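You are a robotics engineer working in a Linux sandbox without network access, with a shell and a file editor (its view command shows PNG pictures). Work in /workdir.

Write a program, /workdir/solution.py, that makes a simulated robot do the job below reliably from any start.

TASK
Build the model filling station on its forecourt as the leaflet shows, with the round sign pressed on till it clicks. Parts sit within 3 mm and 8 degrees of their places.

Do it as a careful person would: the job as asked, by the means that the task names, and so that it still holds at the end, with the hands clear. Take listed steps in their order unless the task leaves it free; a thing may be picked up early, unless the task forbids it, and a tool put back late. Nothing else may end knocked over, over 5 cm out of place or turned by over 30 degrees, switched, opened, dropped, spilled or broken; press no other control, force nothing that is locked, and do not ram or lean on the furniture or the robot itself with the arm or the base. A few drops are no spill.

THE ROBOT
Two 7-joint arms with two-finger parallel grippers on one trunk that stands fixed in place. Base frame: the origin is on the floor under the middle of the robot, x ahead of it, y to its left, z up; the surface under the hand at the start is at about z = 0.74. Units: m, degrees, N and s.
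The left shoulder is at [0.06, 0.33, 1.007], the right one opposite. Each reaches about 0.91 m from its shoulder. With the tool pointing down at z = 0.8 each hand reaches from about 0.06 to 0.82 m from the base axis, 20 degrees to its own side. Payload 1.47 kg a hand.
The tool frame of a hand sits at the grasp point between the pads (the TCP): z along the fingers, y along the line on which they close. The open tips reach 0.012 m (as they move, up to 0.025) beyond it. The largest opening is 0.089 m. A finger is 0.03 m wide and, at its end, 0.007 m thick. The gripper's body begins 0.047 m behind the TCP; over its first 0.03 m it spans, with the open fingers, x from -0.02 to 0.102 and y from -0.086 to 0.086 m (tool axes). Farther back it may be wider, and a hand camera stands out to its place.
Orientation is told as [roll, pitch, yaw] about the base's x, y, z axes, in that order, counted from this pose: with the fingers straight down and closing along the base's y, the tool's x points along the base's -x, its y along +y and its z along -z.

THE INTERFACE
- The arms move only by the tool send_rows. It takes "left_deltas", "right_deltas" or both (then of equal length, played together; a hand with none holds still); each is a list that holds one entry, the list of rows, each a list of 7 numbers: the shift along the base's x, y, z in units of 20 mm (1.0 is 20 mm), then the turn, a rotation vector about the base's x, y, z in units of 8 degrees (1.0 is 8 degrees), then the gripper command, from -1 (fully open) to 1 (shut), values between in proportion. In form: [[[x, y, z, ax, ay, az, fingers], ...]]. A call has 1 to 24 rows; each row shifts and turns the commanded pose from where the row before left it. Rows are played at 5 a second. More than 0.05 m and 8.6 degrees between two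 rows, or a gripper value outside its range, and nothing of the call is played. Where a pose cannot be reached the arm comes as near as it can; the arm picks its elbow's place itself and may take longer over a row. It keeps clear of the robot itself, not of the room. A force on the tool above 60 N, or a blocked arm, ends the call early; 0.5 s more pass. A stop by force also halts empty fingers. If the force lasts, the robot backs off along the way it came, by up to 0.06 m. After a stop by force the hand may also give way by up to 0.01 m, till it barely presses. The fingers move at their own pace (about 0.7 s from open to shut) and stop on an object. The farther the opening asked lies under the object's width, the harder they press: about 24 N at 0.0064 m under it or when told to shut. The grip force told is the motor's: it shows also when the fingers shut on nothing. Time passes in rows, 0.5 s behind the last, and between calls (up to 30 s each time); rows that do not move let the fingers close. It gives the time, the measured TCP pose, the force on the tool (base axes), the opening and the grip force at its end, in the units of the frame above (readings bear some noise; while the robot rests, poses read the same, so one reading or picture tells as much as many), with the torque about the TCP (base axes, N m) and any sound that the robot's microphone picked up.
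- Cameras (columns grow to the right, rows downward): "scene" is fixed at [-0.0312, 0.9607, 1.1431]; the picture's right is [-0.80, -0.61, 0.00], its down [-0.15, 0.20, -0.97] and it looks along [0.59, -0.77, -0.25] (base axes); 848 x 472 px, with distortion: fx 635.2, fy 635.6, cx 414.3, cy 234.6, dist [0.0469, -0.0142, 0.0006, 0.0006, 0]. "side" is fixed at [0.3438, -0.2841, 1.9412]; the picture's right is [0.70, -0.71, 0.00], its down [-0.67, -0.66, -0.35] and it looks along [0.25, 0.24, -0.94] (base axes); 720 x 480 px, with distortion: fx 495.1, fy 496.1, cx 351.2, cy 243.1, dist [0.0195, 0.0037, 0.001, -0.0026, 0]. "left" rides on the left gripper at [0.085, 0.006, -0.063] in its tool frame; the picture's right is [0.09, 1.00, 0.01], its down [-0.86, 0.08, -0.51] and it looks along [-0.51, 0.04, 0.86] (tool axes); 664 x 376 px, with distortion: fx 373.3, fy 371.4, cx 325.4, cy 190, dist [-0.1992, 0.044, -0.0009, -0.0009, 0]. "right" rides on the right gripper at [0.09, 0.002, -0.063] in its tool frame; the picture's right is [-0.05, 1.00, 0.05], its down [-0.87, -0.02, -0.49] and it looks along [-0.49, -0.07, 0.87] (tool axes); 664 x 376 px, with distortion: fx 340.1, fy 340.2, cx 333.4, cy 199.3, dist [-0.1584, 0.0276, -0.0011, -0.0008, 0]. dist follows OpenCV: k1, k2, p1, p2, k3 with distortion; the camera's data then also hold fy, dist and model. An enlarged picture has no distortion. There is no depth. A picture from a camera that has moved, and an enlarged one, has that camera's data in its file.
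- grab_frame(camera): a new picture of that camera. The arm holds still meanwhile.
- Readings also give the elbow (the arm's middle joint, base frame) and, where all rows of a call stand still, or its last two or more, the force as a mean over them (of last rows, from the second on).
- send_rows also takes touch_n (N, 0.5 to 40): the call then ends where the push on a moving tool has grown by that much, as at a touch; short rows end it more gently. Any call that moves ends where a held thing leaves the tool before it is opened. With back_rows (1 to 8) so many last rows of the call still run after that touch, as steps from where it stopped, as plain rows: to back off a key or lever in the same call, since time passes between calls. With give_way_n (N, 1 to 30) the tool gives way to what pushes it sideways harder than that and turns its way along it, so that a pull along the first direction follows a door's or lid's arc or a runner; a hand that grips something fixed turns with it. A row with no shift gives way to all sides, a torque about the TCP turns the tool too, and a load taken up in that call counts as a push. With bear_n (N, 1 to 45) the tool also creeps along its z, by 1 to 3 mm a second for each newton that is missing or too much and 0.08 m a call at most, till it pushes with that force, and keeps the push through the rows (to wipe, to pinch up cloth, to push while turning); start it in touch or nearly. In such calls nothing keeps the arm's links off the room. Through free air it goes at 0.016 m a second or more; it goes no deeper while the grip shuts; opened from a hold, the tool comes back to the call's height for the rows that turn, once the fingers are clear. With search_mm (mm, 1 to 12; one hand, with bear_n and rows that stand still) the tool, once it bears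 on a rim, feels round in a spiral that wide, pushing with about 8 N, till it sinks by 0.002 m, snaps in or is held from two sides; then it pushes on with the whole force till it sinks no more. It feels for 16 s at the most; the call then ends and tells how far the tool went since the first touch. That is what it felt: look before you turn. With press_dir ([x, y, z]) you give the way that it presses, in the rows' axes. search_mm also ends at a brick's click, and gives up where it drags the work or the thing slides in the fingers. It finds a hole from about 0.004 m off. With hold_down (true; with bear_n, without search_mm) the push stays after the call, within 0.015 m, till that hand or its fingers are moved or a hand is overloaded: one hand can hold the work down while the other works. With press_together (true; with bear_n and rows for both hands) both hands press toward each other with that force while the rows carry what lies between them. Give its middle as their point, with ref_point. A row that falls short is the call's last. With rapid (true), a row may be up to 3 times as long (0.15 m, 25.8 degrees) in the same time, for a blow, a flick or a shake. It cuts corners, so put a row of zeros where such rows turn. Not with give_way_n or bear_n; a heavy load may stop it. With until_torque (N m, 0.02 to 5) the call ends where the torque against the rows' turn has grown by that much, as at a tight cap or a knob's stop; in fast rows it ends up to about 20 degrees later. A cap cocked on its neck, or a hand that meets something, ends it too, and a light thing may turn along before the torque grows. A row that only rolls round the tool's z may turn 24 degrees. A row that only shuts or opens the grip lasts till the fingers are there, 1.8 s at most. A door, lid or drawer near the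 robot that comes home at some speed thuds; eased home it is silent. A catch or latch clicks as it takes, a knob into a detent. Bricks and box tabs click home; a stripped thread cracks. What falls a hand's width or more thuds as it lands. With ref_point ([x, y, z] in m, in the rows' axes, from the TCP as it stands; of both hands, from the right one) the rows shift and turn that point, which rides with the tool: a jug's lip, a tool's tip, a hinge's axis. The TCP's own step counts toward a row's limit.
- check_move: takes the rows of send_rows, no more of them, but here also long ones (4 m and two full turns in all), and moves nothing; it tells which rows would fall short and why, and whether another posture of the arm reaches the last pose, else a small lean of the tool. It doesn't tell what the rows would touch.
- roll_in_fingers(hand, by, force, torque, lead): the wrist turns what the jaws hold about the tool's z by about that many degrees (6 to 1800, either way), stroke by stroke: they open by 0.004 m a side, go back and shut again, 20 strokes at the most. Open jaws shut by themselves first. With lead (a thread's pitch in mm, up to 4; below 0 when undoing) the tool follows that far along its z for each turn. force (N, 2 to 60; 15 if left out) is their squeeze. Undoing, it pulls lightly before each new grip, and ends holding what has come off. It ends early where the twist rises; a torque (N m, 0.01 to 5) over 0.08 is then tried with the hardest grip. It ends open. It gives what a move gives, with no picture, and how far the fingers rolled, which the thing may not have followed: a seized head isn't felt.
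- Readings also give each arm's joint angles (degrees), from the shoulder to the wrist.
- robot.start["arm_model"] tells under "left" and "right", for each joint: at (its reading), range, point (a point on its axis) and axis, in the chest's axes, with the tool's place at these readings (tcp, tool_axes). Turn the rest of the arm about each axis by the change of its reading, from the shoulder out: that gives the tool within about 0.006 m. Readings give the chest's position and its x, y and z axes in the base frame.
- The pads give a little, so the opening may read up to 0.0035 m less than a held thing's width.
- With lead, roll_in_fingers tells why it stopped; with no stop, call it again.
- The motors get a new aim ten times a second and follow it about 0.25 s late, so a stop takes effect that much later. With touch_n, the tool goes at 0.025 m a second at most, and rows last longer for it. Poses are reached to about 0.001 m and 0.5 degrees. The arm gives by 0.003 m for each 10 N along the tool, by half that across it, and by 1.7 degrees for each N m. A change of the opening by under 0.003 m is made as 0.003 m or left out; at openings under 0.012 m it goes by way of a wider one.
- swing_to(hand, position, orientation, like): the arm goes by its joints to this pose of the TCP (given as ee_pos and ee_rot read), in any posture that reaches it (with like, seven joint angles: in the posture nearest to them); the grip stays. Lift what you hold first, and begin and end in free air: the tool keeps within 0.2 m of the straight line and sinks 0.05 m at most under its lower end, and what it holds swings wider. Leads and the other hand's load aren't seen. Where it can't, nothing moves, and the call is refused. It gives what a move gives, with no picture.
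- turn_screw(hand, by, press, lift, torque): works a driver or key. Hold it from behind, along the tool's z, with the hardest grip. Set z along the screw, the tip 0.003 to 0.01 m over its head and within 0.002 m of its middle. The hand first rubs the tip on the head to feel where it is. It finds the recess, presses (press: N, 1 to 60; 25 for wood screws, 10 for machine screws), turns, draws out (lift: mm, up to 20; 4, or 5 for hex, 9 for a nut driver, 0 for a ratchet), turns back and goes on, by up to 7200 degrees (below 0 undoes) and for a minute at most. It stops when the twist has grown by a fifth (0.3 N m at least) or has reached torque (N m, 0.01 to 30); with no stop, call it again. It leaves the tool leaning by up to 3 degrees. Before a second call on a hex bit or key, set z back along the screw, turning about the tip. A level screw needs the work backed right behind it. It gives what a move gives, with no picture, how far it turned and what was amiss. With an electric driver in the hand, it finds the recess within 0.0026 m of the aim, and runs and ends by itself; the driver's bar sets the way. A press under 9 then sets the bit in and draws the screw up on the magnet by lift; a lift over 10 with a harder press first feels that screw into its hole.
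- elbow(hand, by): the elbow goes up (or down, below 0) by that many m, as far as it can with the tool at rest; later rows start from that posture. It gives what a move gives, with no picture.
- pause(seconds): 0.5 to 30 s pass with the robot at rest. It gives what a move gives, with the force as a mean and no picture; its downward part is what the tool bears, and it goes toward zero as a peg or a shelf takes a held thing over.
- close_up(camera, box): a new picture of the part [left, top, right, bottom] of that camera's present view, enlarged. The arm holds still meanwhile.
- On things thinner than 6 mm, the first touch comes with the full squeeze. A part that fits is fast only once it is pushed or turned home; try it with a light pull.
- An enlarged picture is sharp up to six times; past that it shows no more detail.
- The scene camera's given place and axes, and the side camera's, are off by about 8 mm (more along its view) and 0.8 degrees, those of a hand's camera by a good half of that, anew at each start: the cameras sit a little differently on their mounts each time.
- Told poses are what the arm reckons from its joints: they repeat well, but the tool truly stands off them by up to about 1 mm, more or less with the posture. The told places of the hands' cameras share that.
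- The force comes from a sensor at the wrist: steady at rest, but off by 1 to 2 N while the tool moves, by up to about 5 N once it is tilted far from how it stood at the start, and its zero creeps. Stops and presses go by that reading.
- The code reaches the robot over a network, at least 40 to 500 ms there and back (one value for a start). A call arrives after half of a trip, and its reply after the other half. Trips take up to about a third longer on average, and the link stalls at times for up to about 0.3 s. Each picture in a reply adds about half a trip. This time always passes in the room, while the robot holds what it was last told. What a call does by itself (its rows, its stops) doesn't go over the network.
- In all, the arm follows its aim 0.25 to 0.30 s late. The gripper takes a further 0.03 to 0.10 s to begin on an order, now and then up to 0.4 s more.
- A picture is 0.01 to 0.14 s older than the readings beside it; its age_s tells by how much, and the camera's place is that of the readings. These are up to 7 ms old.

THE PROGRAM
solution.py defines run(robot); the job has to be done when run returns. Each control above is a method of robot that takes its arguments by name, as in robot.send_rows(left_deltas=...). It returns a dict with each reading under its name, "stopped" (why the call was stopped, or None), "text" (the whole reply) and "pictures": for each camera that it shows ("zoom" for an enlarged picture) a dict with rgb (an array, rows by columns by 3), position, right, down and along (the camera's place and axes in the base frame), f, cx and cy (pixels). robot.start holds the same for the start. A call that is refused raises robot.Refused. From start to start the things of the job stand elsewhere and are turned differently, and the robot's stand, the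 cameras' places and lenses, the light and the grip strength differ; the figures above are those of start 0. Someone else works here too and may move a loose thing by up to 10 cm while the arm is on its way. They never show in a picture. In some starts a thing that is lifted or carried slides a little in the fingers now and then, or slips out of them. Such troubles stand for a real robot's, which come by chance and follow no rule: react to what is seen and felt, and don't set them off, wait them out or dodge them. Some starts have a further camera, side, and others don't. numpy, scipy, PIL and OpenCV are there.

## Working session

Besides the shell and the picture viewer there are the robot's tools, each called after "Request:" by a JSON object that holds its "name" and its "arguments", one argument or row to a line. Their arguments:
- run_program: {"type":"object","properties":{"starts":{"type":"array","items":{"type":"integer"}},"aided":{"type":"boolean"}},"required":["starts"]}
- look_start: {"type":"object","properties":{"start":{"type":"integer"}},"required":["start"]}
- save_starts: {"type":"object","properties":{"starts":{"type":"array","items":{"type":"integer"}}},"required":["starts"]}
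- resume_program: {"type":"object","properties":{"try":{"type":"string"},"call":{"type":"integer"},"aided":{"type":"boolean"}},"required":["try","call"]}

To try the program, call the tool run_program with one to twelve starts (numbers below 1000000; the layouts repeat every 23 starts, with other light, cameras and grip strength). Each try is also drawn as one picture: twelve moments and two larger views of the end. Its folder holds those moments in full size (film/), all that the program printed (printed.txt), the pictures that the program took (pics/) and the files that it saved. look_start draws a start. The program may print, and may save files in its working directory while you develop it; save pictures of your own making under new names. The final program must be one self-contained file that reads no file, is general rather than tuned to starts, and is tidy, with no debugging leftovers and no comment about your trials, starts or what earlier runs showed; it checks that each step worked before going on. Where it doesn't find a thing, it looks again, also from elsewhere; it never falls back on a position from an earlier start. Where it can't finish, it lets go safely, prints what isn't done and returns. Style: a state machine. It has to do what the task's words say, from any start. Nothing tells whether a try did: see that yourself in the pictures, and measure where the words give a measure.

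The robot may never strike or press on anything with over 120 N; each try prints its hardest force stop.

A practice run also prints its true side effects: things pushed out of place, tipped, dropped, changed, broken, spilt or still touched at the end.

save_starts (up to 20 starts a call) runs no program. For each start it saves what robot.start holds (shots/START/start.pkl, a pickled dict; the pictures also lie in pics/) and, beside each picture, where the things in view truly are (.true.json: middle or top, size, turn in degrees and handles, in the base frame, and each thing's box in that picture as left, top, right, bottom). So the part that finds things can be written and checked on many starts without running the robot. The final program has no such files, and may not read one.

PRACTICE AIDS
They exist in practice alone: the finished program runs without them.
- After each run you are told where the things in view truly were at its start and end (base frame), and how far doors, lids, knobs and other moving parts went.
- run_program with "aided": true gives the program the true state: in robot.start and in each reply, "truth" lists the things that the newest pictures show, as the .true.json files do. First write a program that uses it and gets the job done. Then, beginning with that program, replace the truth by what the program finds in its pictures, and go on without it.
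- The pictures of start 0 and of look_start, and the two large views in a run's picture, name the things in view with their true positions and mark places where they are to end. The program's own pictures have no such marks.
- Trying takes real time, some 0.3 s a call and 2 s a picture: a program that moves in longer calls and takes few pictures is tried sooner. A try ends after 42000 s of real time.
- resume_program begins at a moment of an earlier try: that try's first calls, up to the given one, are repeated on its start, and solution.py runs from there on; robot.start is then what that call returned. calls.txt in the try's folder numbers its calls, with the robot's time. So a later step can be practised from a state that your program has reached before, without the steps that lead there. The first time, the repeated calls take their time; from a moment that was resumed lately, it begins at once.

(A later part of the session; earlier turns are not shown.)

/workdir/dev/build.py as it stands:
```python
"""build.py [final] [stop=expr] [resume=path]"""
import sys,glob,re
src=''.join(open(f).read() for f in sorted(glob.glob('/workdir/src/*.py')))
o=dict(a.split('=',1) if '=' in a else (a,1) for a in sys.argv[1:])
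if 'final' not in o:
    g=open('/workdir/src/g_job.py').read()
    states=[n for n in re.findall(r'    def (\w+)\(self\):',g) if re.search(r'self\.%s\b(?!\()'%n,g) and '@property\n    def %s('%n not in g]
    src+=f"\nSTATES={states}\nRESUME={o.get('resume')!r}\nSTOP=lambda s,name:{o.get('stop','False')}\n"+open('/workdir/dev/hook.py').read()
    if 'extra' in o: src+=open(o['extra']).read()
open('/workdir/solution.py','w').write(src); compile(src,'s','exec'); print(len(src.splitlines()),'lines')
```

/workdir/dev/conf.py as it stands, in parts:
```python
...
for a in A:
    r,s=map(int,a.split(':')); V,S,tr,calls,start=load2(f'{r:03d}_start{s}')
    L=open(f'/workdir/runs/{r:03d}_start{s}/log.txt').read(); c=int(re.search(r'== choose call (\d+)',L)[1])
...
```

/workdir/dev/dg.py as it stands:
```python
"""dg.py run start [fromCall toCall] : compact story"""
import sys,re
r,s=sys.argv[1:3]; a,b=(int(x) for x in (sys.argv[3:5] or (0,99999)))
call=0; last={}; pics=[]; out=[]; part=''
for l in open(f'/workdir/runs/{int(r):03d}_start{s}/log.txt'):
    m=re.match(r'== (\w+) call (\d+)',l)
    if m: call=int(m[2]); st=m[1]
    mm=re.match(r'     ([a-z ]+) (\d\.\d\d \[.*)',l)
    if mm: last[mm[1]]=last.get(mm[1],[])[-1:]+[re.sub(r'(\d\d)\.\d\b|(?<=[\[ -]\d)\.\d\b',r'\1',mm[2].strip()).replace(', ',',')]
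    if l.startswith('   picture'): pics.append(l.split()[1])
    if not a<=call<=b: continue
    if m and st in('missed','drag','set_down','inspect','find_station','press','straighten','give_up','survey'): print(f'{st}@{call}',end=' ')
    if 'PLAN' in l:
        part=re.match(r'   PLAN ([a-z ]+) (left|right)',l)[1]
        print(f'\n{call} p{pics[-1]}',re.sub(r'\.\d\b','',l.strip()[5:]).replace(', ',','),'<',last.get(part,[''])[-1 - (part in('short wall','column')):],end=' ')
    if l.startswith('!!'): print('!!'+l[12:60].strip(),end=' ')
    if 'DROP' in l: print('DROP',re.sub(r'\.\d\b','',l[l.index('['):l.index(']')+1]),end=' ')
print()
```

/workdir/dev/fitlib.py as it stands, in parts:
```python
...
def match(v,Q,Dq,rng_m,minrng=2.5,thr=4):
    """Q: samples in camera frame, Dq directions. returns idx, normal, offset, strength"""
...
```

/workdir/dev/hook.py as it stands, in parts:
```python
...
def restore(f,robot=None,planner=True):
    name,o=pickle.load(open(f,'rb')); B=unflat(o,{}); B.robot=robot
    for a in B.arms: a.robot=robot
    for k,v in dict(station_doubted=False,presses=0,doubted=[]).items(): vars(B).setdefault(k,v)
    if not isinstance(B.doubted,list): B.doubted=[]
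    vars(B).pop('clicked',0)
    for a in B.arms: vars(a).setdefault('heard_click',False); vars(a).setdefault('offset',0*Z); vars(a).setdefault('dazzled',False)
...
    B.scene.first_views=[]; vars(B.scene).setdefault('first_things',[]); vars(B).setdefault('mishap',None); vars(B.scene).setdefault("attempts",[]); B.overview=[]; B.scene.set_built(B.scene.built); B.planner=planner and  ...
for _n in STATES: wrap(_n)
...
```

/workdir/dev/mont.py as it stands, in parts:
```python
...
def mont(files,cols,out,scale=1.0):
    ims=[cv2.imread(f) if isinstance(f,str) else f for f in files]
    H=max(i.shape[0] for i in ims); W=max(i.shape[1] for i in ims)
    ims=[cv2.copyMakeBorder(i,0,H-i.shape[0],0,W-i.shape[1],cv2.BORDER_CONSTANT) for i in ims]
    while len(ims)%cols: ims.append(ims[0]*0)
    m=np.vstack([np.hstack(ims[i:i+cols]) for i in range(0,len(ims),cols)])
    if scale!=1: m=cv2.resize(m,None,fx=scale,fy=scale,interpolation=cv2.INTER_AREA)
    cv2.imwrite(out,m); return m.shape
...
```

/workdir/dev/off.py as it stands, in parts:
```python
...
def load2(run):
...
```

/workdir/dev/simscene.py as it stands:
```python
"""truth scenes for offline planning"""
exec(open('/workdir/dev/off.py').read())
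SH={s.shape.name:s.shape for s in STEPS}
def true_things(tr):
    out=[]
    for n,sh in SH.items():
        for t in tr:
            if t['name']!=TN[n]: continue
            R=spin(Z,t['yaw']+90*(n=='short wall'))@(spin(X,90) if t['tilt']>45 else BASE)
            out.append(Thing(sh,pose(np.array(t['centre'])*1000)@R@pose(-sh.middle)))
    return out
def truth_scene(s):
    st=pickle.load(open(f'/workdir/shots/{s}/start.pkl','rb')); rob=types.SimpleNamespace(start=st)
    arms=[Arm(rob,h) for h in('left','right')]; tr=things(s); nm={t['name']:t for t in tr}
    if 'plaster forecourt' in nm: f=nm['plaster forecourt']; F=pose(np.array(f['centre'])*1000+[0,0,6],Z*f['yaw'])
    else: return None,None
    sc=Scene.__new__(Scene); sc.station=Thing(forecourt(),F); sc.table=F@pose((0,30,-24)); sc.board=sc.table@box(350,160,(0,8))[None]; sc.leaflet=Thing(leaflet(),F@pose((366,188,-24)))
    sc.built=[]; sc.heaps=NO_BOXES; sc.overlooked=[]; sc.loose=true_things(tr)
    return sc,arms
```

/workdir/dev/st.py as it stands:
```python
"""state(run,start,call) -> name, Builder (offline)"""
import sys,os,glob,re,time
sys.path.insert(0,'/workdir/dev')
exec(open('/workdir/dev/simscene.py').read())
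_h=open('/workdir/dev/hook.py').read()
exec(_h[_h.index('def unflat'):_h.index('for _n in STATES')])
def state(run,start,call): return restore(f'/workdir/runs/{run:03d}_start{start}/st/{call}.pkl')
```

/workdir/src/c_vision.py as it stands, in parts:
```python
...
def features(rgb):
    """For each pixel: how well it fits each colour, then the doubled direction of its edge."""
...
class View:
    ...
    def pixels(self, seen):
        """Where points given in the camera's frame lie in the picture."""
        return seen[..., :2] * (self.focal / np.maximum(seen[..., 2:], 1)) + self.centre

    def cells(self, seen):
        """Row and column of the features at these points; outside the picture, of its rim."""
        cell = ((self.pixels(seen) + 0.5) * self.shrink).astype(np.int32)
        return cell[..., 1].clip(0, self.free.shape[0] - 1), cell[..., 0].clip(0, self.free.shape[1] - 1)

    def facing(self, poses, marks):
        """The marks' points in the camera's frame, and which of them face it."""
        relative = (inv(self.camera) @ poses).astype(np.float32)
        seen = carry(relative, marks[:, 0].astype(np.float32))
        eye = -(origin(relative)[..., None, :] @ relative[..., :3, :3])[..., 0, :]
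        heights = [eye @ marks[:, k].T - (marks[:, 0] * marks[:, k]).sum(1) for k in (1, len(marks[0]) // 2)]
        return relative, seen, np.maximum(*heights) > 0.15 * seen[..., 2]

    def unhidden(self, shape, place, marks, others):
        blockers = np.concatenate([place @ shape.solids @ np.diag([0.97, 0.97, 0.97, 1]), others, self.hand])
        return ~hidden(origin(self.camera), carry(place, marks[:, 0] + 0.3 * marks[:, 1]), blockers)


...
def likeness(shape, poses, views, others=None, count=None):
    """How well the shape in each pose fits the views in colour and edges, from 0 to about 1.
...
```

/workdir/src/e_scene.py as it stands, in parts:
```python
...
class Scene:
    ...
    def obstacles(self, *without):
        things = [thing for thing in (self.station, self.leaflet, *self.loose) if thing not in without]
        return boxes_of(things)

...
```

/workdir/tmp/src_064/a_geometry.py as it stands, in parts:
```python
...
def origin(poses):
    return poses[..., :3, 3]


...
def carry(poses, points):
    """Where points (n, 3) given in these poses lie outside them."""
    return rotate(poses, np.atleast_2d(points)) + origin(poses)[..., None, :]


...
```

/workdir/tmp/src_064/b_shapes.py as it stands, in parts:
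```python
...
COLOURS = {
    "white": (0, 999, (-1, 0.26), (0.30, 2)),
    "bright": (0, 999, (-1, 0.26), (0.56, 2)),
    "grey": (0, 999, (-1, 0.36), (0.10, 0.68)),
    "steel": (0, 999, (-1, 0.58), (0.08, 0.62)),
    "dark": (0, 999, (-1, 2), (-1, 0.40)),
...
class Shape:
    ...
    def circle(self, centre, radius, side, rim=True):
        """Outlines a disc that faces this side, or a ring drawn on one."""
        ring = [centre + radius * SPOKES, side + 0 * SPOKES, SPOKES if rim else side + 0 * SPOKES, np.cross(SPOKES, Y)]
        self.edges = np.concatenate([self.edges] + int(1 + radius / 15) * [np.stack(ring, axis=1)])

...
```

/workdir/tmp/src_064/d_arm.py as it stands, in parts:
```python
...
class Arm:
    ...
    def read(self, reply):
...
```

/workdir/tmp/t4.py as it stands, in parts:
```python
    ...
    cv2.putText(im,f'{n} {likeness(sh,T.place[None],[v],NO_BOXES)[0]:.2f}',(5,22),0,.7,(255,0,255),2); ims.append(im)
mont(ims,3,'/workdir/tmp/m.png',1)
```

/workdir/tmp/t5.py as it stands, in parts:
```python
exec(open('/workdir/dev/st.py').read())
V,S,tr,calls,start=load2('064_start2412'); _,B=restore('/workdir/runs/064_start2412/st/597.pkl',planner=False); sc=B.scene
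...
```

```bash
cd /workdir && python3 dev/dg.py 64 1059; python3 dev/dg.py 64 2414
```

```text
survey@56 
85 p28 short wall left w8 tilt 20/20 [-9,-0,64] [180,-20,0] < ['0.69 [739,332,757] [-0,-0,87]', '0.62 [700,269,757] [0,-0,91]'] 
123 p36 short wall left w8 tilt 40/40 [-7,0,96] [180,-40,0] < ['0.62 [700,269,757] [0,-0,91]', '0.66 [700,268,757] [0,-0,91]'] missed@158 missed@173 missed@188 
217 p50 short wall right w8 tilt 20/20 [0,0,67] [180,-20,0] < ['0.66 [700,268,757] [0,-0,91]', '0.77 [562,217,756] [0,0,-82]'] 
262 p58 long wall left w8 tilt 50/50 [-6,0,75] [180,-50,0] < ['0.63 [672,296,757] [0,-0,98]'] missed@294 missed@307 missed@319 
339 p70 long wall left w8 tilt 40/50 [-12,0,80] [180,50,180] < ['0.78 [632,292,812] [-76,-89,-5]'] 
381 p78 shop front left w8 tilt 30/30 [-13,-0,72] [180,-30,0] < ['0.54 [775,312,756] [-0,0,-81]'] missed@414 
435 p88 roof left w57 tilt 40/40 [-3,0,29] [180,-40,0] < ['0.97 [495,4,751] [-6,-0,82]'] 
469 p96 red pump right w20 tilt 10/10 [-0,9,50] [-180,-10,90] < ['0.67 [733,-154,757] [-0,-0,33]'] 
506 p104 green pump right w14 tilt 10/10 [1,0,48] [180,-10,180] < ['0.57 [746,-216,757] [-0,0,102]'] 
546 p112 column right w12 tilt 20/20 [0,-18,93] [180,-20,90] < ['0.50 [843,-185,757] [0,0,-10]', '0.44 [841,-211,758] [-0,0,7]'] 
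589 p120 column right w12 tilt 30/30 [4,0,81] [180,-30,180] < ['0.44 [841,-211,758] [-0,0,7]', '0.53 [843,-185,758] [-0,-0,-9]'] 
629 p128 canopy right w54 tilt 10/10 [14,0,28] [180,-10,180] < ['0.73 [587,-219,756] [0,-0,125]'] 
659 p136 pole right w12 tilt 20/20 [0,-7,84] [-180,20,90] < ['0.70 [832,-252,757] [0,0,83]'] 
702 p144 sign right w44 tilt 7/86 [-9,-22,40] [95,-44,172] < ['0.82 [750,-269,765] [92,0,-91]'] missed@739 press@755 
769 p154 taxi left w42 tilt 10/10 [2,0,28] [180,10,0] STAGE < ['0.75 [544,315,757] [0,-0,-2]'] 
800 p160 taxi left w42 tilt 60/60 [-55,0,35] [180,-60,0] < ['0.76 [590,302,757] [0,0,-82]'] inspect@831 
survey@53 
82 p28 short wall right w8 tilt 1/0 [0,0,67] [180,0,180] < ['0.68 [524,-295,738] [-0,0,82]', '0.68 [535,-362,738] [-0,0,65]'] 
121 p36 short wall right w8 tilt 0/0 [11,0,67] [180,0,180] < ['0.68 [535,-362,738] [-0,0,65]', '0.72 [535,-361,738] [0,-0,65]'] 
160 p44 long wall right w8 tilt 20/20 [9,0,64] [180,-20,180] < ['0.79 [466,-327,738] [-0,-0,82]'] 
199 p52 shop front right w8 tilt 10/10 [-10,-0,65] [180,-10,0] < ['0.81 [569,-340,738] [-0,0,-97]'] 
242 p60 roof right w57 tilt 1/0 [-11,-0,26] [180,0,0] < ['0.88 [688,-432,738] [1,-0,52]'] 
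278 p68 red pump right w14 tilt 20/20 [3,0,48] [180,-20,180] < ['0.75 [645,152,739] [0,-0,44]'] 
318 p76 green pump right w14 tilt 40/40 [2,0,53] [180,-40,0] < ['0.64 [652,198,739] [0,-0,88]'] missed@353 missed@364 missed@379 
398 p88 green pump right w14 tilt 10/10 [-1,0,48] [180,-10,0] < ['0.67 [647,-366,738] [-0,0,82]'] 
438 p96 column right w12 tilt 10/10 [-0,0,71] [180,-10,180] < ['0.58 [560,174,738] [-0,0,6]', '0.46 [536,139,738] [-0,0,-8]'] 
478 p104 column right w12 tilt 10/10 [-1,0,82] [180,-10,0] < ['0.46 [536,139,738] [-0,0,-8]', '0.56 [560,174,739] [-0,0,7]'] 
519 p112 canopy left w54 tilt 20/20 [37,0,29] [180,-20,180] < ['0.83 [783,220,738] [0,-0,24]'] inspect@558 
570 p124 pole left w12 tilt 10/10 [-0,10,68] [180,10,90] < ['0.65 [533,237,738] [-0,-0,89]'] 
612 p132 sign left w44 tilt 37/43 [-3,24,23] [31,-42,67] STAGE < ['0.94 [612,238,747] [96,-0,164]'] 
646 p138 sign left w44 tilt 3/0 [-0,20,31] [90,-90,0] STAGE < ['0.82 [641,205,746] [93,-0,112]'] !!the sign is not between the fingers') survey@668 
691 p149 sign left w44 tilt 33/60 [-0,25,33] [180,-60,-90] < ['0.80 [562,182,746] [92,-0,117]'] press@725 
741 p157 taxi right w42 tilt 0/0 [-11,0,34] [180,0,180] STAGE < ['0.88 [802,-445,731] [-0,-0,87]'] 
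784 p165 taxi right w42 tilt 70/70 [-50,0,29] [180,-70,0] < ['0.89 [653,-329,738] [0,-0,82]'] inspect@816 
```

```bash
cd /workdir && export OMP_NUM_THREADS=1; python3 - <<'E'
p='/workdir/dev/hook.py'; s=open(p).read()
s=s.replace("    B.scene.first_views=[]; vars","    vars(B.scene).setdefault('overlooked',[])\n    if 'clutter' in vars(B.scene): B.scene.heaps=vars(B.scene).pop('clutter')[7:]\n    B.scene.first_views=[]; vars")
open(p,'w').write(s)
E
sed -i 's/sc.clutter=NO_BOXES/sc.heaps=NO_BOXES; sc.overlooked=[]/' dev/simscene.py; python3 dev/conf.py 64:2412 53:1040 43:88 35:52; awk '/call 140 /,/call 189 /' runs/064_start1059/log.txt | grep -v "swing_to\|picture" | cut -c1-165 | head -70
```

```text
64:2412 112s (on canopy []) can 73/45 lon 61/0 roo 45/10 tax 49/7 col 39/12 (on long wall ['long wall']) sho 62/38 red 58/22 sig 81/10 (on green pump []) pol 78/30 DIFF taxi 99 0.49 [447. 467. 756.] 
53:1040 112s (on canopy []) can 78/48 lon 73/0 roo 93/0 tax 85/0 col 53/17 (on long wall ['long wall']) sho 60/58 red 54/5 sig 74/9 pol 39/14 
43:88 93s can 69/0 lon 82/0 roo 75/13 tax 78/0 col 64/15 sho 61/29 red 64/17 sig 100/5 pol 59/14 DIFF canopy 23 0.69 [824. 246. 747.] 
35:52 109s (on canopy []) can 84/47 lon 64/0 roo 69/0 tax 43/0 col 46/14 (on shop front ['shop front']) sho 56/51 red 66/12 sig 82/0 pol 65/17 
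```

```bash
cd /workdir && python3 - <<'E'
import re
def show(run,a,b):
    call=0
    for l in open(f'/workdir/runs/{run}/log.txt'):
        m=re.match(r'== (\w+) call (\d+)|   #(\d+)',l)
        if m: call=int(m[2] or m[3])
        if a<=call<=b and 'swing_to' not in l and 'picture' not in l: print(re.sub(r" t\d+\.\d send_rows|stopped in row|real \d+|\(\w+ hand\).*","",l.rstrip())[:150])
show('064_start1059',136,188)
E
```

```text
   #136 l 1  F [-1.7, -0.1, 1.6] w 19.2
   #137 l 15 {'touch_n': 4} F [-2.1, -0.2, 1.8] w 18.7
   #138 l 1  F [-2.2, -0.3, 1.5] w 19.2
   #139 l 1  F [-2.1, -0.3, 1.6] w 19.2
   #140 l 1  F [-2.1, -0.3, 1.6] w 8.0
   #141 l 6  F [-2.4, 0.1, 1.2] w 8.0
== bring call 141 
   #142 l 4  F [-2.4, -0.1, 1.2] w 8.0
   #145 l 12 {'touch_n': 6} F [2.0, 0.7, -2.2] w 8.0
== aim call 145 
   locate forecourt [38] 0.85 [0.1, -0.0, 0.1] [0.0, 0.0, 0.0]
   locate forecourt [39] 0.58 [-1.0, 0.2, -0.4] [-0.1, 0.1, 0.0]
   locate short wall [38, 39] 0.45 [-0.3, 0.2, -0.3] [-1.1, -0.1, -1.1]
   locate short wall [38, 39] 0.45 [-0.3, 0.2, -0.3] [-1.1, -0.1, -1.1]
   reconcile [0.0, -0.0, 0.0] [0.0, 0.0, -0.0] [-0.1, -0.0, -0.1] [-0.1, 0.0, -0.2]
== lean_in call 148 
   #149 l 4  off [-0.6, -6.5, 13.0] [3.9, -0.1, 0.1] F [2.4, 0.7, -1.5] w 8.0
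   #150 l 6 {'touch_n': 2.5} off [0.4, 1.4, 11.8] [4.0, -0.1, 0.1] F [2.0, 0.3, -2.2] w 8.0
   #151 l 1  off [0.4, 1.5, 11.7] [4.0, -0.1, 0.1] F [2.0, 0.5, -2.2] w 8.0
   #152 l 1  off [0.5, 1.4, 12.8] [4.0, -0.1, 0.1] F [2.0, 0.5, -2.2] w 8.0
   #153 l 1  off [-0.2, 2.1, 12.9] [4.0, -0.1, 0.1] F [1.9, 0.3, -2.3] w 8.0
   #154 l 1  off [-0.4, 0.5, 12.2] [4.0, -0.1, 0.1] F [2.2, 0.1, -1.9] w 8.0
   #155 l 8 {'touch_n': 2} off [-0.7, 0.9, 9.6] [4.0, -0.1, 0.1] F [2.5, 0.2, -0.8] w 8.0  8 
   #156 l 13 {'bear_n': 3, 'give_way_n': 2} off [1.0, -1.5, 9.5] [3.8, -0.3, 0.1] F [2.9, 0.2, 1.9] w 8.0
   #157 l 13 {'bear_n': 3, 'give_way_n': 2} off [1.0, -1.6, 9.5] [3.8, -0.3, 0.1] F [2.7, 0.4, 2.9] w 8.0
   #158 l 13 {'bear_n': 3, 'give_way_n': 2} off [-0.4, -2.0, 9.4] [3.8, -0.4, 0.1] F [2.6, 0.3, 2.8] w 8.0
== missed call 158 
   #159 l 6  off [-2.4, -1.4, 21.0] [4.1, 0.1, 0.1] F [1.9, 0.7, -2.0] w 8.0
   #160 l 3  off [-0.1, -10.6, 26.2] [4.1, 0.1, -0.0] F [2.1, 0.7, -2.0] w 8.0
== retry call 160 
== aim call 160 
   locate forecourt [40] 0.82 [0.3, 0.2, 0.1] [0.0, 0.0, -0.0]
   locate forecourt [41] 0.49 [-0.5, 0.4, -0.5] [-0.1, 0.1, -0.0]
   locate short wall [40, 41] 0.43 [-0.1, 0.2, 1.0] [-0.2, -1.0, -0.6]
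   locate short wall [40, 41] 0.42 [0.4, 0.2, 0.5] [-0.8, -1.2, -0.7]
   locate short wall [40, 41] 0.10 [0.7, 0.2, 4.8] [-0.8, -1.1, 0.0]
   locate short wall [40, 41] 0.09 [-7.7, -0.2, -1.3] [0.1, 26.2, 0.3]
   locate short wall [40, 41] 0.08 [-3.7, 0.1, -4.4] [-0.5, 6.9, -0.5]
   locate short wall [40, 41] 0.43 [-0.1, 0.1, 1.1] [-0.1, 29.0, -0.7]
   locate short wall [40, 41] 0.42 [0.6, 0.1, 0.3] [-0.8, 13.8, -1.2]
   locate short wall [40, 41] 0.42 [0.6, 0.1, 0.2] [-0.7, -1.2, -1.1]
   locate short wall [40, 41] 0.43 [-0.1, 0.1, 1.1] [0.0, -15.9, -0.7]
   locate short wall [40, 41] 0.42 [-0.2, 0.1, 0.9] [-0.3, -30.2, -0.4]
   locate short wall [40, 41] 0.16 [-2.7, -0.4, -1.2] [-0.3, -38.2, 0.3]
   locate short wall [40, 41] 0.02 [12.4, -0.2, 0.1] [-0.1, -8.3, 0.2]
   locate short wall [40, 41] 0.03 [-1.7, -0.1, -6.1] [0.6, -0.8, -0.5]
   reconcile [0.0, -0.0, 0.0] [0.0, 0.0, 0.0] [-0.0, -0.0, 0.0] [0.0, -0.0, -0.1]
== lean_in call 163 
   #164 l 4  off [-0.0, -4.9, 13.2] [4.1, 0.0, 0.2] F [2.1, 0.4, -2.0] w 8.0
   #165 l 5 {'touch_n': 2.5} off [1.5, 1.7, 12.8] [3.8, -0.4, -0.3] F [2.4, 0.6, -1.9] w 8.0
   #166 l 1  off [-0.4, 2.1, 11.4] [3.8, -0.3, -0.4] F [2.1, 0.3, -2.2] w 8.0
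   #167 l 1  off [-0.1, 2.2, 13.0] [3.8, -0.3, -0.3] F [1.8, 0.3, -2.3] w 8.0
   #168 l 1  off [-0.6, 1.3, 12.0] [3.8, -0.4, -0.3] F [2.0, 0.5, -2.1] w 8.0
   #169 l 1  off [0.9, 1.5, 13.2] [3.8, -0.3, -0.3] F [2.1, 0.6, -2.2] w 8.0
   #170 l 9 {'touch_n': 2} off [0.2, 1.6, 9.2] [3.8, -0.3, -0.3] F [2.4, 0.4, -1.1] w 8.0  9 
   #171 l 13 {'bear_n': 3, 'give_way_n': 2} off [1.3, -0.1, 9.0] [3.8, -0.6, -0.3] F [2.7, 0.5, 2.5] w 8.0
   #172 l 13 {'bear_n': 3, 'give_way_n': 2} off [-0.1, -1.9, 8.6] [3.9, -0.6, -0.3] F [2.8, 0.7, 2.6] w 8.0
   #173 l 13 {'bear_n': 3, 'give_way_n': 2} off [-0.1, -2.9, 8.6] [3.9, -0.5, -0.3] F [2.5, 1.1, 2.6] w 8.0
== missed call 173 
   #174 l 6  off [-0.8, -2.7, 21.4] [3.9, -0.5, -0.3] F [2.0, 0.5, -2.1] w 8.0
   #175 l 3  off [-1.2, -10.7, 25.5] [3.7, 0.4, 0.0] F [2.2, 0.4, -1.6] w 8.0
== retry call 175 
== aim call 175 
   locate forecourt [42] 0.85 [-0.2, -0.2, -0.1] [-0.0, 0.0, -0.0]
   locate forecourt [43] 0.50 [-0.8, 0.2, -0.5] [-0.1, 0.1, -0.0]
   locate short wall [42, 43] 0.40 [0.1, 0.0, -0.2] [-0.6, -1.0, -0.9]
   locate short wall [42, 43] 0.40 [0.1, 0.0, -0.2] [-0.6, -1.0, -0.9]
   locate short wall [42, 43] 0.10 [-16.1, -0.3, -9.8] [-0.1, -5.6, 0.3]
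   locate short wall [42, 43] 0.08 [-5.3, -0.8, -3.1] [0.3, 26.8, 0.0]
   locate short wall [42, 43] 0.05 [-4.1, -0.8, 1.8] [-0.0, 16.9, -0.2]
   locate short wall [42, 43] 0.40 [0.1, -0.0, -0.2] [-0.7, 29.0, -1.2]
   locate short wall [42, 43] 0.40 [0.1, 0.0, -0.2] [-0.6, 14.0, -1.1]
   locate short wall [42, 43] 0.40 [0.1, -0.0, -0.2] [-0.6, -1.0, -0.9]
   locate short wall [42, 43] 0.40 [0.1, 0.0, -0.2] [-0.6, -16.0, -0.7]
   locate short wall [42, 43] 0.40 [0.1, 0.0, -0.2] [-0.7, -31.0, -0.5]
   locate short wall [42, 43] 0.40 [0.1, 0.0, -0.2] [-0.9, -46.0, -0.2]
   locate short wall [42, 43] 0.02 [-1.5, 0.3, -10.3] [0.9, 3.0, -0.3]
   locate short wall [42, 43] 0.03 [17.6, -0.2, -1.0] [0.2, -26.8, 0.3]
   reconcile [0.0, 0.0, -0.0] [-0.0, 0.0, 0.0] [-0.0, -0.0, -0.0] [-0.0, -0.0, -0.1]
== lean_in call 178 
   #179 l 4  off [0.3, -5.9, 13.1] [4.2, 0.0, 0.1] F [2.3, 0.6, -1.8] w 8.0
   #180 l 6 {'touch_n': 2.5} off [-0.1, 3.1, 12.2] [4.2, 0.0, 0.1] F [2.4, 0.3, -2.2] w 8.0
   #181 l 1  off [-0.3, 2.7, 12.0] [4.2, 0.0, 0.1] F [1.9, 0.5, -1.9] w 8.0
   #182 l 1  off [0.4, 2.1, 13.1] [4.2, 0.0, 0.1] F [1.8, 0.7, -2.2] w 8.0
   #183 l 1  off [-0.4, 2.9, 13.0] [4.2, 0.0, 0.1] F [2.2, 0.5, -1.7] w 8.0
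   #184 l 1  off [0.6, 2.1, 11.7] [4.2, 0.0, 0.1] F [2.2, 0.4, -1.8] w 8.0
   #185 l 7 {'touch_n': 2} off [0.5, 2.1, 9.3] [4.2, 0.0, 0.1] F [2.3, 0.6, -0.6] w 8.0  7 
   #186 l 13 {'bear_n': 3, 'give_way_n': 2} off [0.7, 0.2, 9.1] [4.7, -0.1, 0.2] F [2.8, 0.8, 2.4] w 8.0
   #187 l 13 {'bear_n': 3, 'give_way_n': 2} off [-0.1, -2.5, 8.8] [4.7, -0.0, 0.2] F [2.3, 0.9, 2.4] w 8.0
   #188 l 13 {'bear_n': 3, 'give_way_n': 2} off [-0.1, -2.5, 8.8] [4.6, -0.1, 0.1] F [2.9, 0.3, 2.7] w 8.0
== missed call 188 
```

```bash
cd /workdir; python3 dev/build.py "stop=s.setbacks>8"
```

```text
2468 lines
```

Request:
{"name": "run_program", "arguments": {
  "starts": [2412,2416,2417,2418,2419],
  "aided": true
}}

```text
start 2412: the program ran to its end; ended at 1695 s after 798 calls; force stops 0; side effects: none; picture: runs/065_start2412/film.png
truly, at the start (base frame, m): shop front middle [0.632, 0.482, 0.779], turned 99.0 degrees; long shop wall middle [0.736, 0.498, 0.779], turned 99.0 degrees; short shop wall middle [0.662, 0.531, 0.779], turned -172.0 degrees; short shop wall middle [0.673, 0.452, 0.779], turned -166.0 degrees; shop roof middle [0.542, 0.471, 0.751], turned 95.0 degrees; red fuel pump middle [0.692, -0.019, 0.771], turned 117.0 degrees; green fuel pump middle [0.688, 0.018, 0.771], turned 118.0 degrees; canopy column middle [0.778, 0.031, 0.792], turned 10.0 degrees; canopy column middle [0.811, -0.004, 0.792], turned 107.0 degrees; station canopy middle [0.555, -0.142, 0.747], turned -132.0 degrees; sign pole middle [0.809, -0.052, 0.791], turned -55.0 degrees; model taxi middle [0.447, 0.467, 0.754], turned 147.0 degrees; round sign middle [0.688, -0.08, 0.748], turned -156.0 degrees; plaster forecourt middle [0.623, 0.215, 0.751],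 turned -81.0 degrees; blue project board middle [0.652, 0.22, 0.743], turned -81.0 degrees
truly, at the end (base frame, m): shop front middle [0.67, 0.139, 0.785], turned -81.0 degrees; long shop wall middle [0.714, 0.146, 0.785], turned -81.0 degrees; short shop wall middle [0.701, 0.093, 0.785], turned 99.0 degrees; short shop wall middle [0.685, 0.193, 0.785], turned 99.0 degrees; shop roof middle [0.693, 0.143, 0.829], turned -81.0 degrees; red fuel pump middle [0.601, 0.272, 0.783], turned -80.0 degrees; green fuel pump middle [0.607, 0.233, 0.783], turned 99.0 degrees; canopy column middle [0.613, 0.193, 0.798], turned 99.0 degrees; canopy column middle [0.595, 0.312, 0.798], turned -171.0 degrees; station canopy middle [0.603, 0.253, 0.849], turned 99.0 degrees; sign pole middle [0.579, 0.089, 0.795], turned -81.0 degrees; model taxi middle [0.551, 0.243, 0.772], turned -81.0 degrees; round sign middle [0.579, 0.089, 0.866], turned 99.0 degrees
bring: stopped (left hand): the held thing left the tool; the commanded pose is now the measured one
bring: stopped (left hand): the held thing left the tool; the commanded pose is now the measured one
bring: stopped in row 8 (left hand): the held thing left the tool; the commanded pose is now the measured one
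bring: stopped in row 19 (left hand): the force on the tool changed by as much as was asked; the commanded pose now lies on the row's line, as far along as the tool got
The filling station is built.
goals shop fr 670,139,785; long wa 714,145,785; short w 684,192,785; short w 700,92,785; roof 692,142,828; red pum 601,272,783; green p 607,232,783; column 595,311,797; column 613,193,797; canopy 604,252,849; pole 579,88,795; taxi 550,243,773; sign 579,88,865; F [621.8, 214.1, 757.1]
robot 1694 s real 2318 s calls 798 pics 179 MB 716

start 2416: the program ran to its end; ended at 1165 s after 654 calls; force stops 0; side effects: none; picture: runs/065_start2416/film.png
truly, at the start (base frame, m): shop front middle [0.776, 0.312, 0.795], turned -82.0 degrees; long shop wall middle [0.672, 0.297, 0.795], turned -82.0 degrees; short shop wall middle [0.74, 0.332, 0.795], turned 178.0 degrees; short shop wall middle [0.701, 0.269, 0.795], turned -178.0 degrees; shop roof middle [0.494, 0.005, 0.761], turned 82.0 degrees; red fuel pump middle [0.734, -0.154, 0.787], turned 33.0 degrees; green fuel pump middle [0.747, -0.217, 0.787], turned -78.0 degrees; canopy column middle [0.844, -0.185, 0.808], turned -101.0 degrees; canopy column middle [0.842, -0.211, 0.808], turned -82.0 degrees; station canopy middle [0.588, -0.219, 0.763], turned 125.0 degrees; sign pole middle [0.833, -0.252, 0.807], turned -97.0 degrees; model taxi middle [0.545, 0.316, 0.774], turned -2.0 degrees; round sign middle [0.725, -0.269, 0.764], turned -92.0 degrees; plaster forecourt middle [0.661, 0.03, 0.767], turned -82.0 degrees
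truly, at the end (base frame, m): shop front middle [0.707, -0.046, 0.801], turned -82.0 degrees; long shop wall middle [0.751, -0.04, 0.801], turned -82.0 degrees; short shop wall middle [0.722, 0.008, 0.801], turned 98.0 degrees; short shop wall middle [0.737, -0.093, 0.801], turned -81.0 degrees; shop roof middle [0.728, -0.043, 0.845], turned -81.0 degrees; red fuel pump middle [0.639, 0.087, 0.799], turned 98.0 degrees; green fuel pump middle [0.645, 0.047, 0.799], turned 99.0 degrees; canopy column middle [0.651, 0.008, 0.814], turned 9.0 degrees; canopy column middle [0.633, 0.127, 0.814], turned -82.0 degrees; station canopy middle [0.642, 0.068, 0.865], turned 98.0 degrees; sign pole middle [0.616, -0.096, 0.811], turned 99.0 degrees; model taxi middle [0.589, 0.058, 0.788], turned -81.0 degrees; round sign middle [0.616, -0.096, 0.882], turned 99.0 degrees
The filling station is built.
goals shop fr 707,-47,803; long wa 751,-40,803; short w 721,7,803; short w 736,-94,803; roof 729,-44,846; red pum 639,87,800; green p 645,47,800; column 633,126,815; column 651,8,815; canopy 642,67,867; pole 615,-97,813; taxi 588,59,791; sign 615,-97,883; F [659.5, 29.2, 774.8]
robot 1165 s real 1651 s calls 654 pics 142 MB 703

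start 2417: the program ran to its end; ended at 1169 s after 683 calls; force stops 0; side effects: none; picture: runs/065_start2417/film.png
truly, at the start (base frame, m): shop front middle [0.843, 0.241, 0.789], turned 82.0 degrees; long shop wall middle [0.739, 0.256, 0.789], turned 82.0 degrees; short shop wall middle [0.796, 0.288, 0.789], turned 172.0 degrees; short shop wall middle [0.759, 0.209, 0.789], turned 162.0 degrees; shop roof middle [0.664, 0.282, 0.76], turned 89.0 degrees; red fuel pump middle [0.647, -0.265, 0.78], turned 63.0 degrees; green fuel pump middle [0.663, -0.235, 0.78], turned -177.0 degrees; canopy column middle [0.768, -0.196, 0.801], turned -117.0 degrees; canopy column middle [0.733, -0.281, 0.801], turned 92.0 degrees; station canopy middle [0.466, -0.241, 0.755], turned -153.0 degrees; sign pole middle [0.73, -0.333, 0.801], turned 93.0 degrees; model taxi middle [0.58, 0.331, 0.768], turned 44.0 degrees; round sign middle [0.61, -0.299, 0.757], turned -158.0 degrees
truly, at the end (base frame, m): shop front middle [0.677, -0.083, 0.795], turned -98.0 degrees; long shop wall middle [0.72, -0.09, 0.795], turned 82.0 degrees; short shop wall middle [0.706, -0.036, 0.795], turned 82.0 degrees; short shop wall middle [0.692, -0.137, 0.795], turned 82.0 degrees; shop roof middle [0.698, -0.088, 0.838], turned -98.0 degrees; red fuel pump middle [0.649, 0.064, 0.792], turned -98.0 degrees; green fuel pump middle [0.643, 0.024, 0.792], turned 83.0 degrees; canopy column middle [0.654, 0.104, 0.807], turned -98.0 degrees; canopy column middle [0.637, -0.015, 0.807], turned 82.0 degrees; station canopy middle [0.646, 0.044, 0.859], turned 82.0 degrees; sign pole middle [0.575, -0.105, 0.805], turned -98.0 degrees; model taxi middle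 [0.593, 0.052, 0.782], turned -98.0 degrees; round sign middle [0.575, -0.105, 0.876], turned 82.0 degrees
The filling station is built.
goals shop fr 677,-84,795; long wa 720,-90,795; short w 706,-37,795; short w 692,-138,795; roof 699,-87,838; red pum 649,63,792; green p 644,24,792; column 655,103,807; column 638,-16,807; canopy 646,44,859; pole 575,-106,804; taxi 593,51,783; sign 575,-106,875; F [652.7, 2.3, 766.7]
robot 1169 s real 1663 s calls 683 pics 146 MB 744

start 2418: the program ran to its end; ended at 1349 s after 630 calls; force stops 0; side effects: none; picture: runs/065_start2418/film.png
truly, at the start (base frame, m): shop front middle [0.779, 0.364, 0.788], turned -85.0 degrees; long shop wall middle [0.674, 0.355, 0.788], turned -85.0 degrees; short shop wall middle [0.7, 0.398, 0.788], turned 177.0 degrees; short shop wall middle [0.705, 0.307, 0.788], turned 174.0 degrees; shop roof middle [0.611, 0.343, 0.759], turned -98.0 degrees; red fuel pump middle [0.721, -0.193, 0.779], turned -86.0 degrees; green fuel pump middle [0.7, -0.094, 0.779], turned -99.0 degrees; canopy column middle [0.792, -0.12, 0.8], turned -16.0 degrees; canopy column middle [0.797, -0.147, 0.8], turned 97.0 degrees; station canopy middle [0.631, -0.252, 0.756], turned -52.0 degrees; sign pole middle [0.83, -0.194, 0.8], turned 106.0 degrees; model taxi middle [0.474, 0.333, 0.762], turned 51.0 degrees; round sign middle [0.661, -0.126, 0.756], turned 2.0 degrees
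truly, at the end (base frame, m): shop front middle [0.692, 0.01, 0.794], turned -85.0 degrees; long shop wall middle [0.736, 0.014, 0.794], turned 95.0 degrees; short shop wall middle [0.719, -0.038, 0.794], turned -85.0 degrees; short shop wall middle [0.71, 0.064, 0.794], turned -85.0 degrees; shop roof middle [0.714, 0.012, 0.837], turned -85.0 degrees; red fuel pump middle [0.63, 0.148, 0.791], turned -85.0 degrees; green fuel pump middle [0.634, 0.108, 0.791], turned -85.0 degrees; canopy column middle [0.627, 0.187, 0.806], turned -85.0 degrees; canopy column middle [0.638, 0.068, 0.806], turned -174.0 degrees; station canopy middle [0.633, 0.128, 0.858], turned 95.0 degrees; sign pole middle [0.597, -0.034, 0.804], turned 95.0 degrees; model taxi middle [0.579, 0.122, 0.78], turned -85.0 degrees; round sign middle [0.597, -0.034, 0.874], turned 95.0 degrees
The filling station is built.
goals shop fr 691,11,793; long wa 735,15,793; short w 709,63,793; short w 718,-38,793; roof 713,13,837; red pum 630,148,791; green p 634,108,791; column 627,187,806; column 638,68,806; canopy 632,128,857; pole 597,-34,803; taxi 579,123,781; sign 597,-34,873; F [647.9, 88.9, 765.5]
robot 1348 s real 1727 s calls 630 pics 136 MB 686

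start 2419: the program ran to its end; ended at 1269 s after 685 calls; force stops 0; side effects: none; picture: runs/065_start2419/film.png
truly, at the start (base frame, m): shop front middle [0.588, -0.257, 0.779], turned -103.0 degrees; long shop wall middle [0.486, -0.233, 0.779], turned -103.0 degrees; short shop wall middle [0.554, -0.286, 0.779], turned 5.0 degrees; short shop wall middle [0.567, -0.197, 0.779], turned -24.0 degrees; shop roof middle [0.681, -0.367, 0.751], turned 79.0 degrees; red fuel pump middle [0.686, 0.245, 0.771], turned -105.0 degrees; green fuel pump middle [0.684, 0.206, 0.771], turned -163.0 degrees; canopy column middle [0.624, 0.227, 0.792], turned -14.0 degrees; canopy column middle [0.596, 0.26, 0.792], turned -166.0 degrees; station canopy middle [0.843, 0.276, 0.747], turned 11.0 degrees; sign pole middle [0.642, 0.327, 0.791], turned -101.0 degrees; model taxi middle [0.849, -0.268, 0.75], turned 53.0 degrees; round sign middle [0.685, 0.3, 0.748], turned -80.0 degrees; model filling station leaflet middle [0.501, 0.407, 0.866], turned 77.0 degrees; club t-shirt middle [0.4, 0.021, 0.77], its own corners (two of the hem, then the upper outer ends) [[0.424, 0.099, 0.735], [0.423, 0.017, 0.735], [0.301, 0.025, 0.736], [0.479, 0.064, 0.738]], the middle of its top edge [0.328, -0.058, 0.735], 17% lying open; blue project board middle [0.667, -0.007, 0.743], turned 77.0 degrees
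truly, at the end (base frame, m): shop front middle [0.678, 0.075, 0.785], turned 77.0 degrees; long shop wall middle [0.634, 0.085, 0.785], turned 77.0 degrees; short shop wall middle [0.667, 0.13, 0.785], turned 77.0 degrees; short shop wall middle [0.644, 0.031, 0.785], turned 77.0 degrees; shop roof middle [0.657, 0.081, 0.829], turned 77.0 degrees; red fuel pump middle [0.693, -0.074, 0.783], turned -102.0 degrees; green fuel pump middle [0.702, -0.035, 0.783], turned 77.0 degrees; canopy column middle [0.684, -0.113, 0.798], turned -13.0 degrees; canopy column middle [0.711, 0.004, 0.798], turned 77.0 degrees; station canopy middle [0.698, -0.055, 0.849], turned -103.0 degrees; sign pole middle [0.781, 0.089, 0.795], turned -102.0 degrees; model taxi middle [0.749, -0.067, 0.772], turned 77.0 degrees; round sign middle [0.781, 0.089, 0.866], turned 79.0 degrees; model filling station leaflet middle [0.501, 0.407, 0.866], turned 77.0 degrees
drag: there is no way to get at the green pump
The filling station is built.
goals shop fr 677,76,785; long wa 634,85,785; short w 645,31,785; short w 667,130,785; roof 656,80,829; red pum 693,-74,783; green p 702,-35,783; column 684,-113,798; column 710,4,798; canopy 697,-54,849; pole 781,89,795; taxi 750,-66,773; sign 781,89,865; F [694.3, -12.4, 757.5]
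robot 1269 s real 1730 s calls 685 pics 163 MB 634
```

```bash
cd /workdir && export OMP_NUM_THREADS=1; python3 dev/build.py final; python3 dev/dg.py 65 2419 300 480; grep -n -B22 -A3 '!!' runs/065_start2419/log.txt | grep -v swing_to | cut -c1-150; python3 dev/dg.py 65 2412 | grep '!!'; grep -n "locate forecourt\|  cal " runs/065_start2416/log.txt | awk 'NR%2==0||/cal/' | cut -c1-130 | head -40
```

```text
2339 lines

325 p78 green pump left w20 tilt 20/20 [0,-1,67] [180,-20,-90] < ['0.61 [683,205,741] [-0,0,17]'] drag@344 !!there is no way to get at the green pump') survey@346 
388 p101 green pump left w20 tilt 20/20 [0,-1,67] [180,-20,-90] < ['0.69 [683,206,741] [-0,0,16]'] 
426 p109 column right w12 tilt 30/30 [-8,-0,82] [180,-30,0] < ['0.61 [595,260,741] [0,-0,14]', '0.59 [624,226,741] [0,-0,-13]'] 
463 p117 column left w12 tilt 10/10 [-0,3,95] [180,-10,-90] < ['0.59 [624,226,741] [0,-0,-13]', '0.57 [595,260,741] [-0,0,15]'] 
523-   PLAN green pump left w20.0 tilt 20/20 [0.0, -1.8, 67.2] [180.0, -20.0, -90.0] 
524-== approach call 334 real 935
525-   #335 t616.4 send_rows l 1  F [0.6, 0.0, 0.1] w 30.5  
527-   picture 79 left
528-   locate green pump [79] 0.16 [0.1, -0.0, -0.0] [-0.1, 0.0, -0.5]
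529-== choose call 337 real 939
531-   #339 t622.2 send_rows l 4 {'touch_n': 6} F [0.4, 0.3, -0.6] w 30.5  
532-   picture 80 left
534-   picture 81 left
536-   picture 82 left
537-   review 18s missing [] 
538-     sign 0.96 [711.3, 304.1, 748.9] [93.3, -0.9, -80.7] 
539-     pole 0.79 [642.2, 327.3, 741.4] [0.1, -0.0, 80.0] 
540-     column 0.59 [623.8, 226.6, 741.6] [-0.1, 0.1, -13.1] 
541-     canopy 0.56 [842.7, 276.7, 740.9] [-0.0, 0.1, 11.3] 
542-     column 0.55 [595.3, 260.1, 741.7] [0.1, 0.4, 14.4] 
543-     green pump 0.37 [511.3, 200.0, 734.1] [16.6, -13.3, 0.1]
544-== drag call 344 real 969
545:!! Trouble('there is no way to get at the green pump')
546-== recover call 344 real 970
248 p60 roof left w57 tilt 9/10 [-19,0,25] [180,-10,0] < ['0.61 [542,470,741] [-0,-0,95]'] !!stopped (left hand): the held thing left the too survey@269 
360 p87 green pump left w14 tilt 10/10 [1,0,48] [180,-10,180] < ['0.54 [688,16,741] [-0,0,118]'] !!stopped (left hand): the held thing left the too survey@388 
476 p114 column left w12 tilt 30/30 [-4,0,81] [180,-30,0] < ['0.39 [777,29,741] [-0,0,10]', '0.41 [778,30,742] [-0,-0,11]'] !!stopped in row 8 (left hand): the held thing lef survey@501 
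699 p161 taxi left w42 tilt 0/0 [-0,0,28] [180,0,180] STAGE < ['0.66 [391,467,734] [0,0,137]'] !!stopped in row 19 (left hand): the force on the 
59:   cal ['[-5.8, 4.5, 15.8] [-0.2, -0.3, -0.3]', '[0.1, -1.1, -5.6] [0.3, -0.4, 0.8]'] [660.8, 30.3, 774.7] [0.0, 0.0, -82.0] le
108:   cal ['[-5.2, 4.3, 15.7] [-0.3, -0.4, -0.4]', '[-0.0, -1.1, -5.0] [0.3, -0.3, 0.3]'] [660.7, 30.3, 774.7] [0.0, 0.0, -81.7] 
148:   locate forecourt [31] 0.79 [-0.3, 0.6, 0.1] [0.1, -0.1, 0.1]
170:   locate forecourt [33] 0.52 [-0.0, 1.1, 0.3] [0.1, 0.0, 0.2]
211:   locate forecourt [39] 0.59 [-0.7, 0.7, 0.3] [0.1, -0.1, 0.2]
234:   locate forecourt [41] 0.50 [-0.4, 0.6, 0.5] [0.1, -0.1, 0.2]
276:   locate forecourt [47] 0.68 [-0.3, 0.5, 0.1] [0.2, -0.1, 0.1]
298:   locate forecourt [49] 0.59 [0.4, -0.2, 0.5] [0.1, -0.0, 0.2]
336:   locate forecourt [55] 0.61 [0.2, 0.6, 0.6] [0.1, -0.1, 0.1]
358:   locate forecourt [57] 0.52 [0.2, 0.1, 0.8] [0.1, -0.1, 0.0]
401:   locate forecourt [63] 0.88 [-0.1, -0.2, -0.5] [-0.1, -0.0, 0.1]
418:   locate forecourt [65] 0.62 [0.1, -0.1, -1.0] [0.0, -0.1, 0.0]
461:   locate forecourt [71] 0.92 [-0.4, -0.5, 0.5] [0.0, -0.0, -0.0]
484:   locate forecourt [73] 0.85 [0.2, -0.3, 0.8] [0.0, -0.1, -0.1]
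525:   locate forecourt [79] 0.83 [-0.8, 0.4, 0.1] [0.1, -0.0, -0.2]
549:   locate forecourt [81] 0.79 [-1.0, 0.1, 0.0] [0.1, -0.1, -0.2]
590:   locate forecourt [87] 0.85 [-0.6, -0.1, 0.1] [0.1, 0.0, -0.3]
610:   locate forecourt [89] 0.69 [-0.6, -0.1, 0.5] [0.0, -0.0, -0.0]
652:   locate forecourt [95] 0.78 [0.4, -0.5, 0.9] [0.1, 0.0, -0.0]
675:   locate forecourt [97] 0.74 [-0.1, -0.6, 0.3] [0.1, 0.0, -0.1]
716:   locate forecourt [103] 0.85 [0.1, -0.1, 0.4] [-0.0, -0.1, -0.1]
734:   locate forecourt [105] 0.56 [0.0, -0.2, 0.7] [-0.0, -0.0, -0.3]
776:   locate forecourt [111] 0.81 [0.5, -0.1, 0.6] [0.0, -0.1, -0.1]
800:   locate forecourt [113] 0.81 [0.2, -1.4, 0.8] [0.0, -0.1, -0.3]
841:   locate forecourt [119] 0.50 [-0.0, -1.1, -0.2] [0.0, -0.1, -0.1]
861:   locate forecourt [121] 0.47 [-1.2, 0.8, -0.2] [0.1, -0.0, 0.0]
880:   locate forecourt [123] 0.40 [-0.1, 1.2, 0.2] [-0.0, 0.1, -0.2]
982:   locate forecourt [135] 0.73 [-0.9, 0.7, -0.2] [0.0, -0.0, 0.2]
1002:   locate forecourt [137] 0.53 [0.4, 0.1, -0.5] [0.0, -0.1, 0.0]
```

```bash
cd /workdir && export OMP_NUM_THREADS=1; cat > dev/crops.py <<'E'
"""crops.py run:start call shape pics... : the thing as known at that call, drawn in those pictures"""
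import sys; A=sys.argv[1:]
exec(open('/workdir/dev/st.py').read())
r,s=map(int,A[0].split(':')); V,S,tr,calls,start=load2(f'{r:03d}_start{s}'); _,B=restore(f'/workdir/runs/{r:03d}_start{s}/st/{A[1]}.pkl',planner=False); sc=B.scene
sh=SH[A[2]]; T=[t for t in sc.loose if t.shape is sh][0]; ims=[]; o=sc.obstacles(T)
for n in map(int,A[3:]):
    v=V[n]; u=v.pixels(carry(inv(v.camera),T.middle))[0]; d=norm(origin(v.camera)-T.middle); k=150/(1.5*sh.radius*v.focal/d)
    M=np.array([[k,0,150-k*u[0]],[0,k,150-k*u[1]]]); im=cv2.warpAffine(v.rgb[...,::-1].copy(),M,(300,300))
    _,seen,f=v.facing(T.place,sh.edges)
    for p in v.pixels(seen)[f]: cv2.circle(im,tuple(np.int32(M@[*p,1])),0,(255,0,255),-1)
    cv2.putText(im,f'{n} {likeness(sh,T.place[None],[v],o)[0]:.2f}',(5,22),0,.7,(255,0,255),2); ims.append(im)
    _,seen,f=v.facing(T.place,sh.spots); f&=v.unhidden(sh,T.place,sh.spots,o); c=v.cells(seen)
    p=np.int32(v.pixels(seen)).clip(0,v.size-1); hsv=cv2.cvtColor(np.float32(v.rgb[p[:,1],p[:,0]]*v.arm.gains/255)[None],cv2.COLOR_RGB2HSV)[0]
    print(n,[(list(COLOURS)[k],round(float(v.features[(*c,k)][f&(sh.channels==k)].mean()),2),np.median(hsv[f&(sh.channels==k)],0).astype(float).round(2).tolist()) for k in set(sh.channels[f])])
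mont(ims,4,'/workdir/tmp/m.png',1)
E
python3 dev/crops.py 65:2419 334 "green pump" 76 77 78 79 80 81 82
```

```text
76 [('white', 1.0, [207.23, 0.04, 0.82]), ('green', 0.98, [155.93, 0.65, 0.3])]
77 [('white', 0.98, [253.24, 0.02, 0.71]), ('green', 0.97, [156.66, 0.68, 0.32])]
78 [('white', 0.57, [35.74, 0.2, 0.43]), ('green', 0.76, [162.53, 0.61, 0.16])]
79 [('white', 0.66, [35.12, 0.23, 0.39]), ('green', 0.15, [187.63, 0.56, 0.17])]
80 [('white', 0.94, [194.68, 0.03, 0.72]), ('green', 0.75, [161.8, 0.6, 0.23])]
81 [('white', 0.76, [35.69, 0.22, 0.43]), ('green', 0.3, [177.23, 0.54, 0.16])]
82 [('white', 0.64, [35.38, 0.17, 0.44]), ('green', 0.77, [161.49, 0.62, 0.17])]
```

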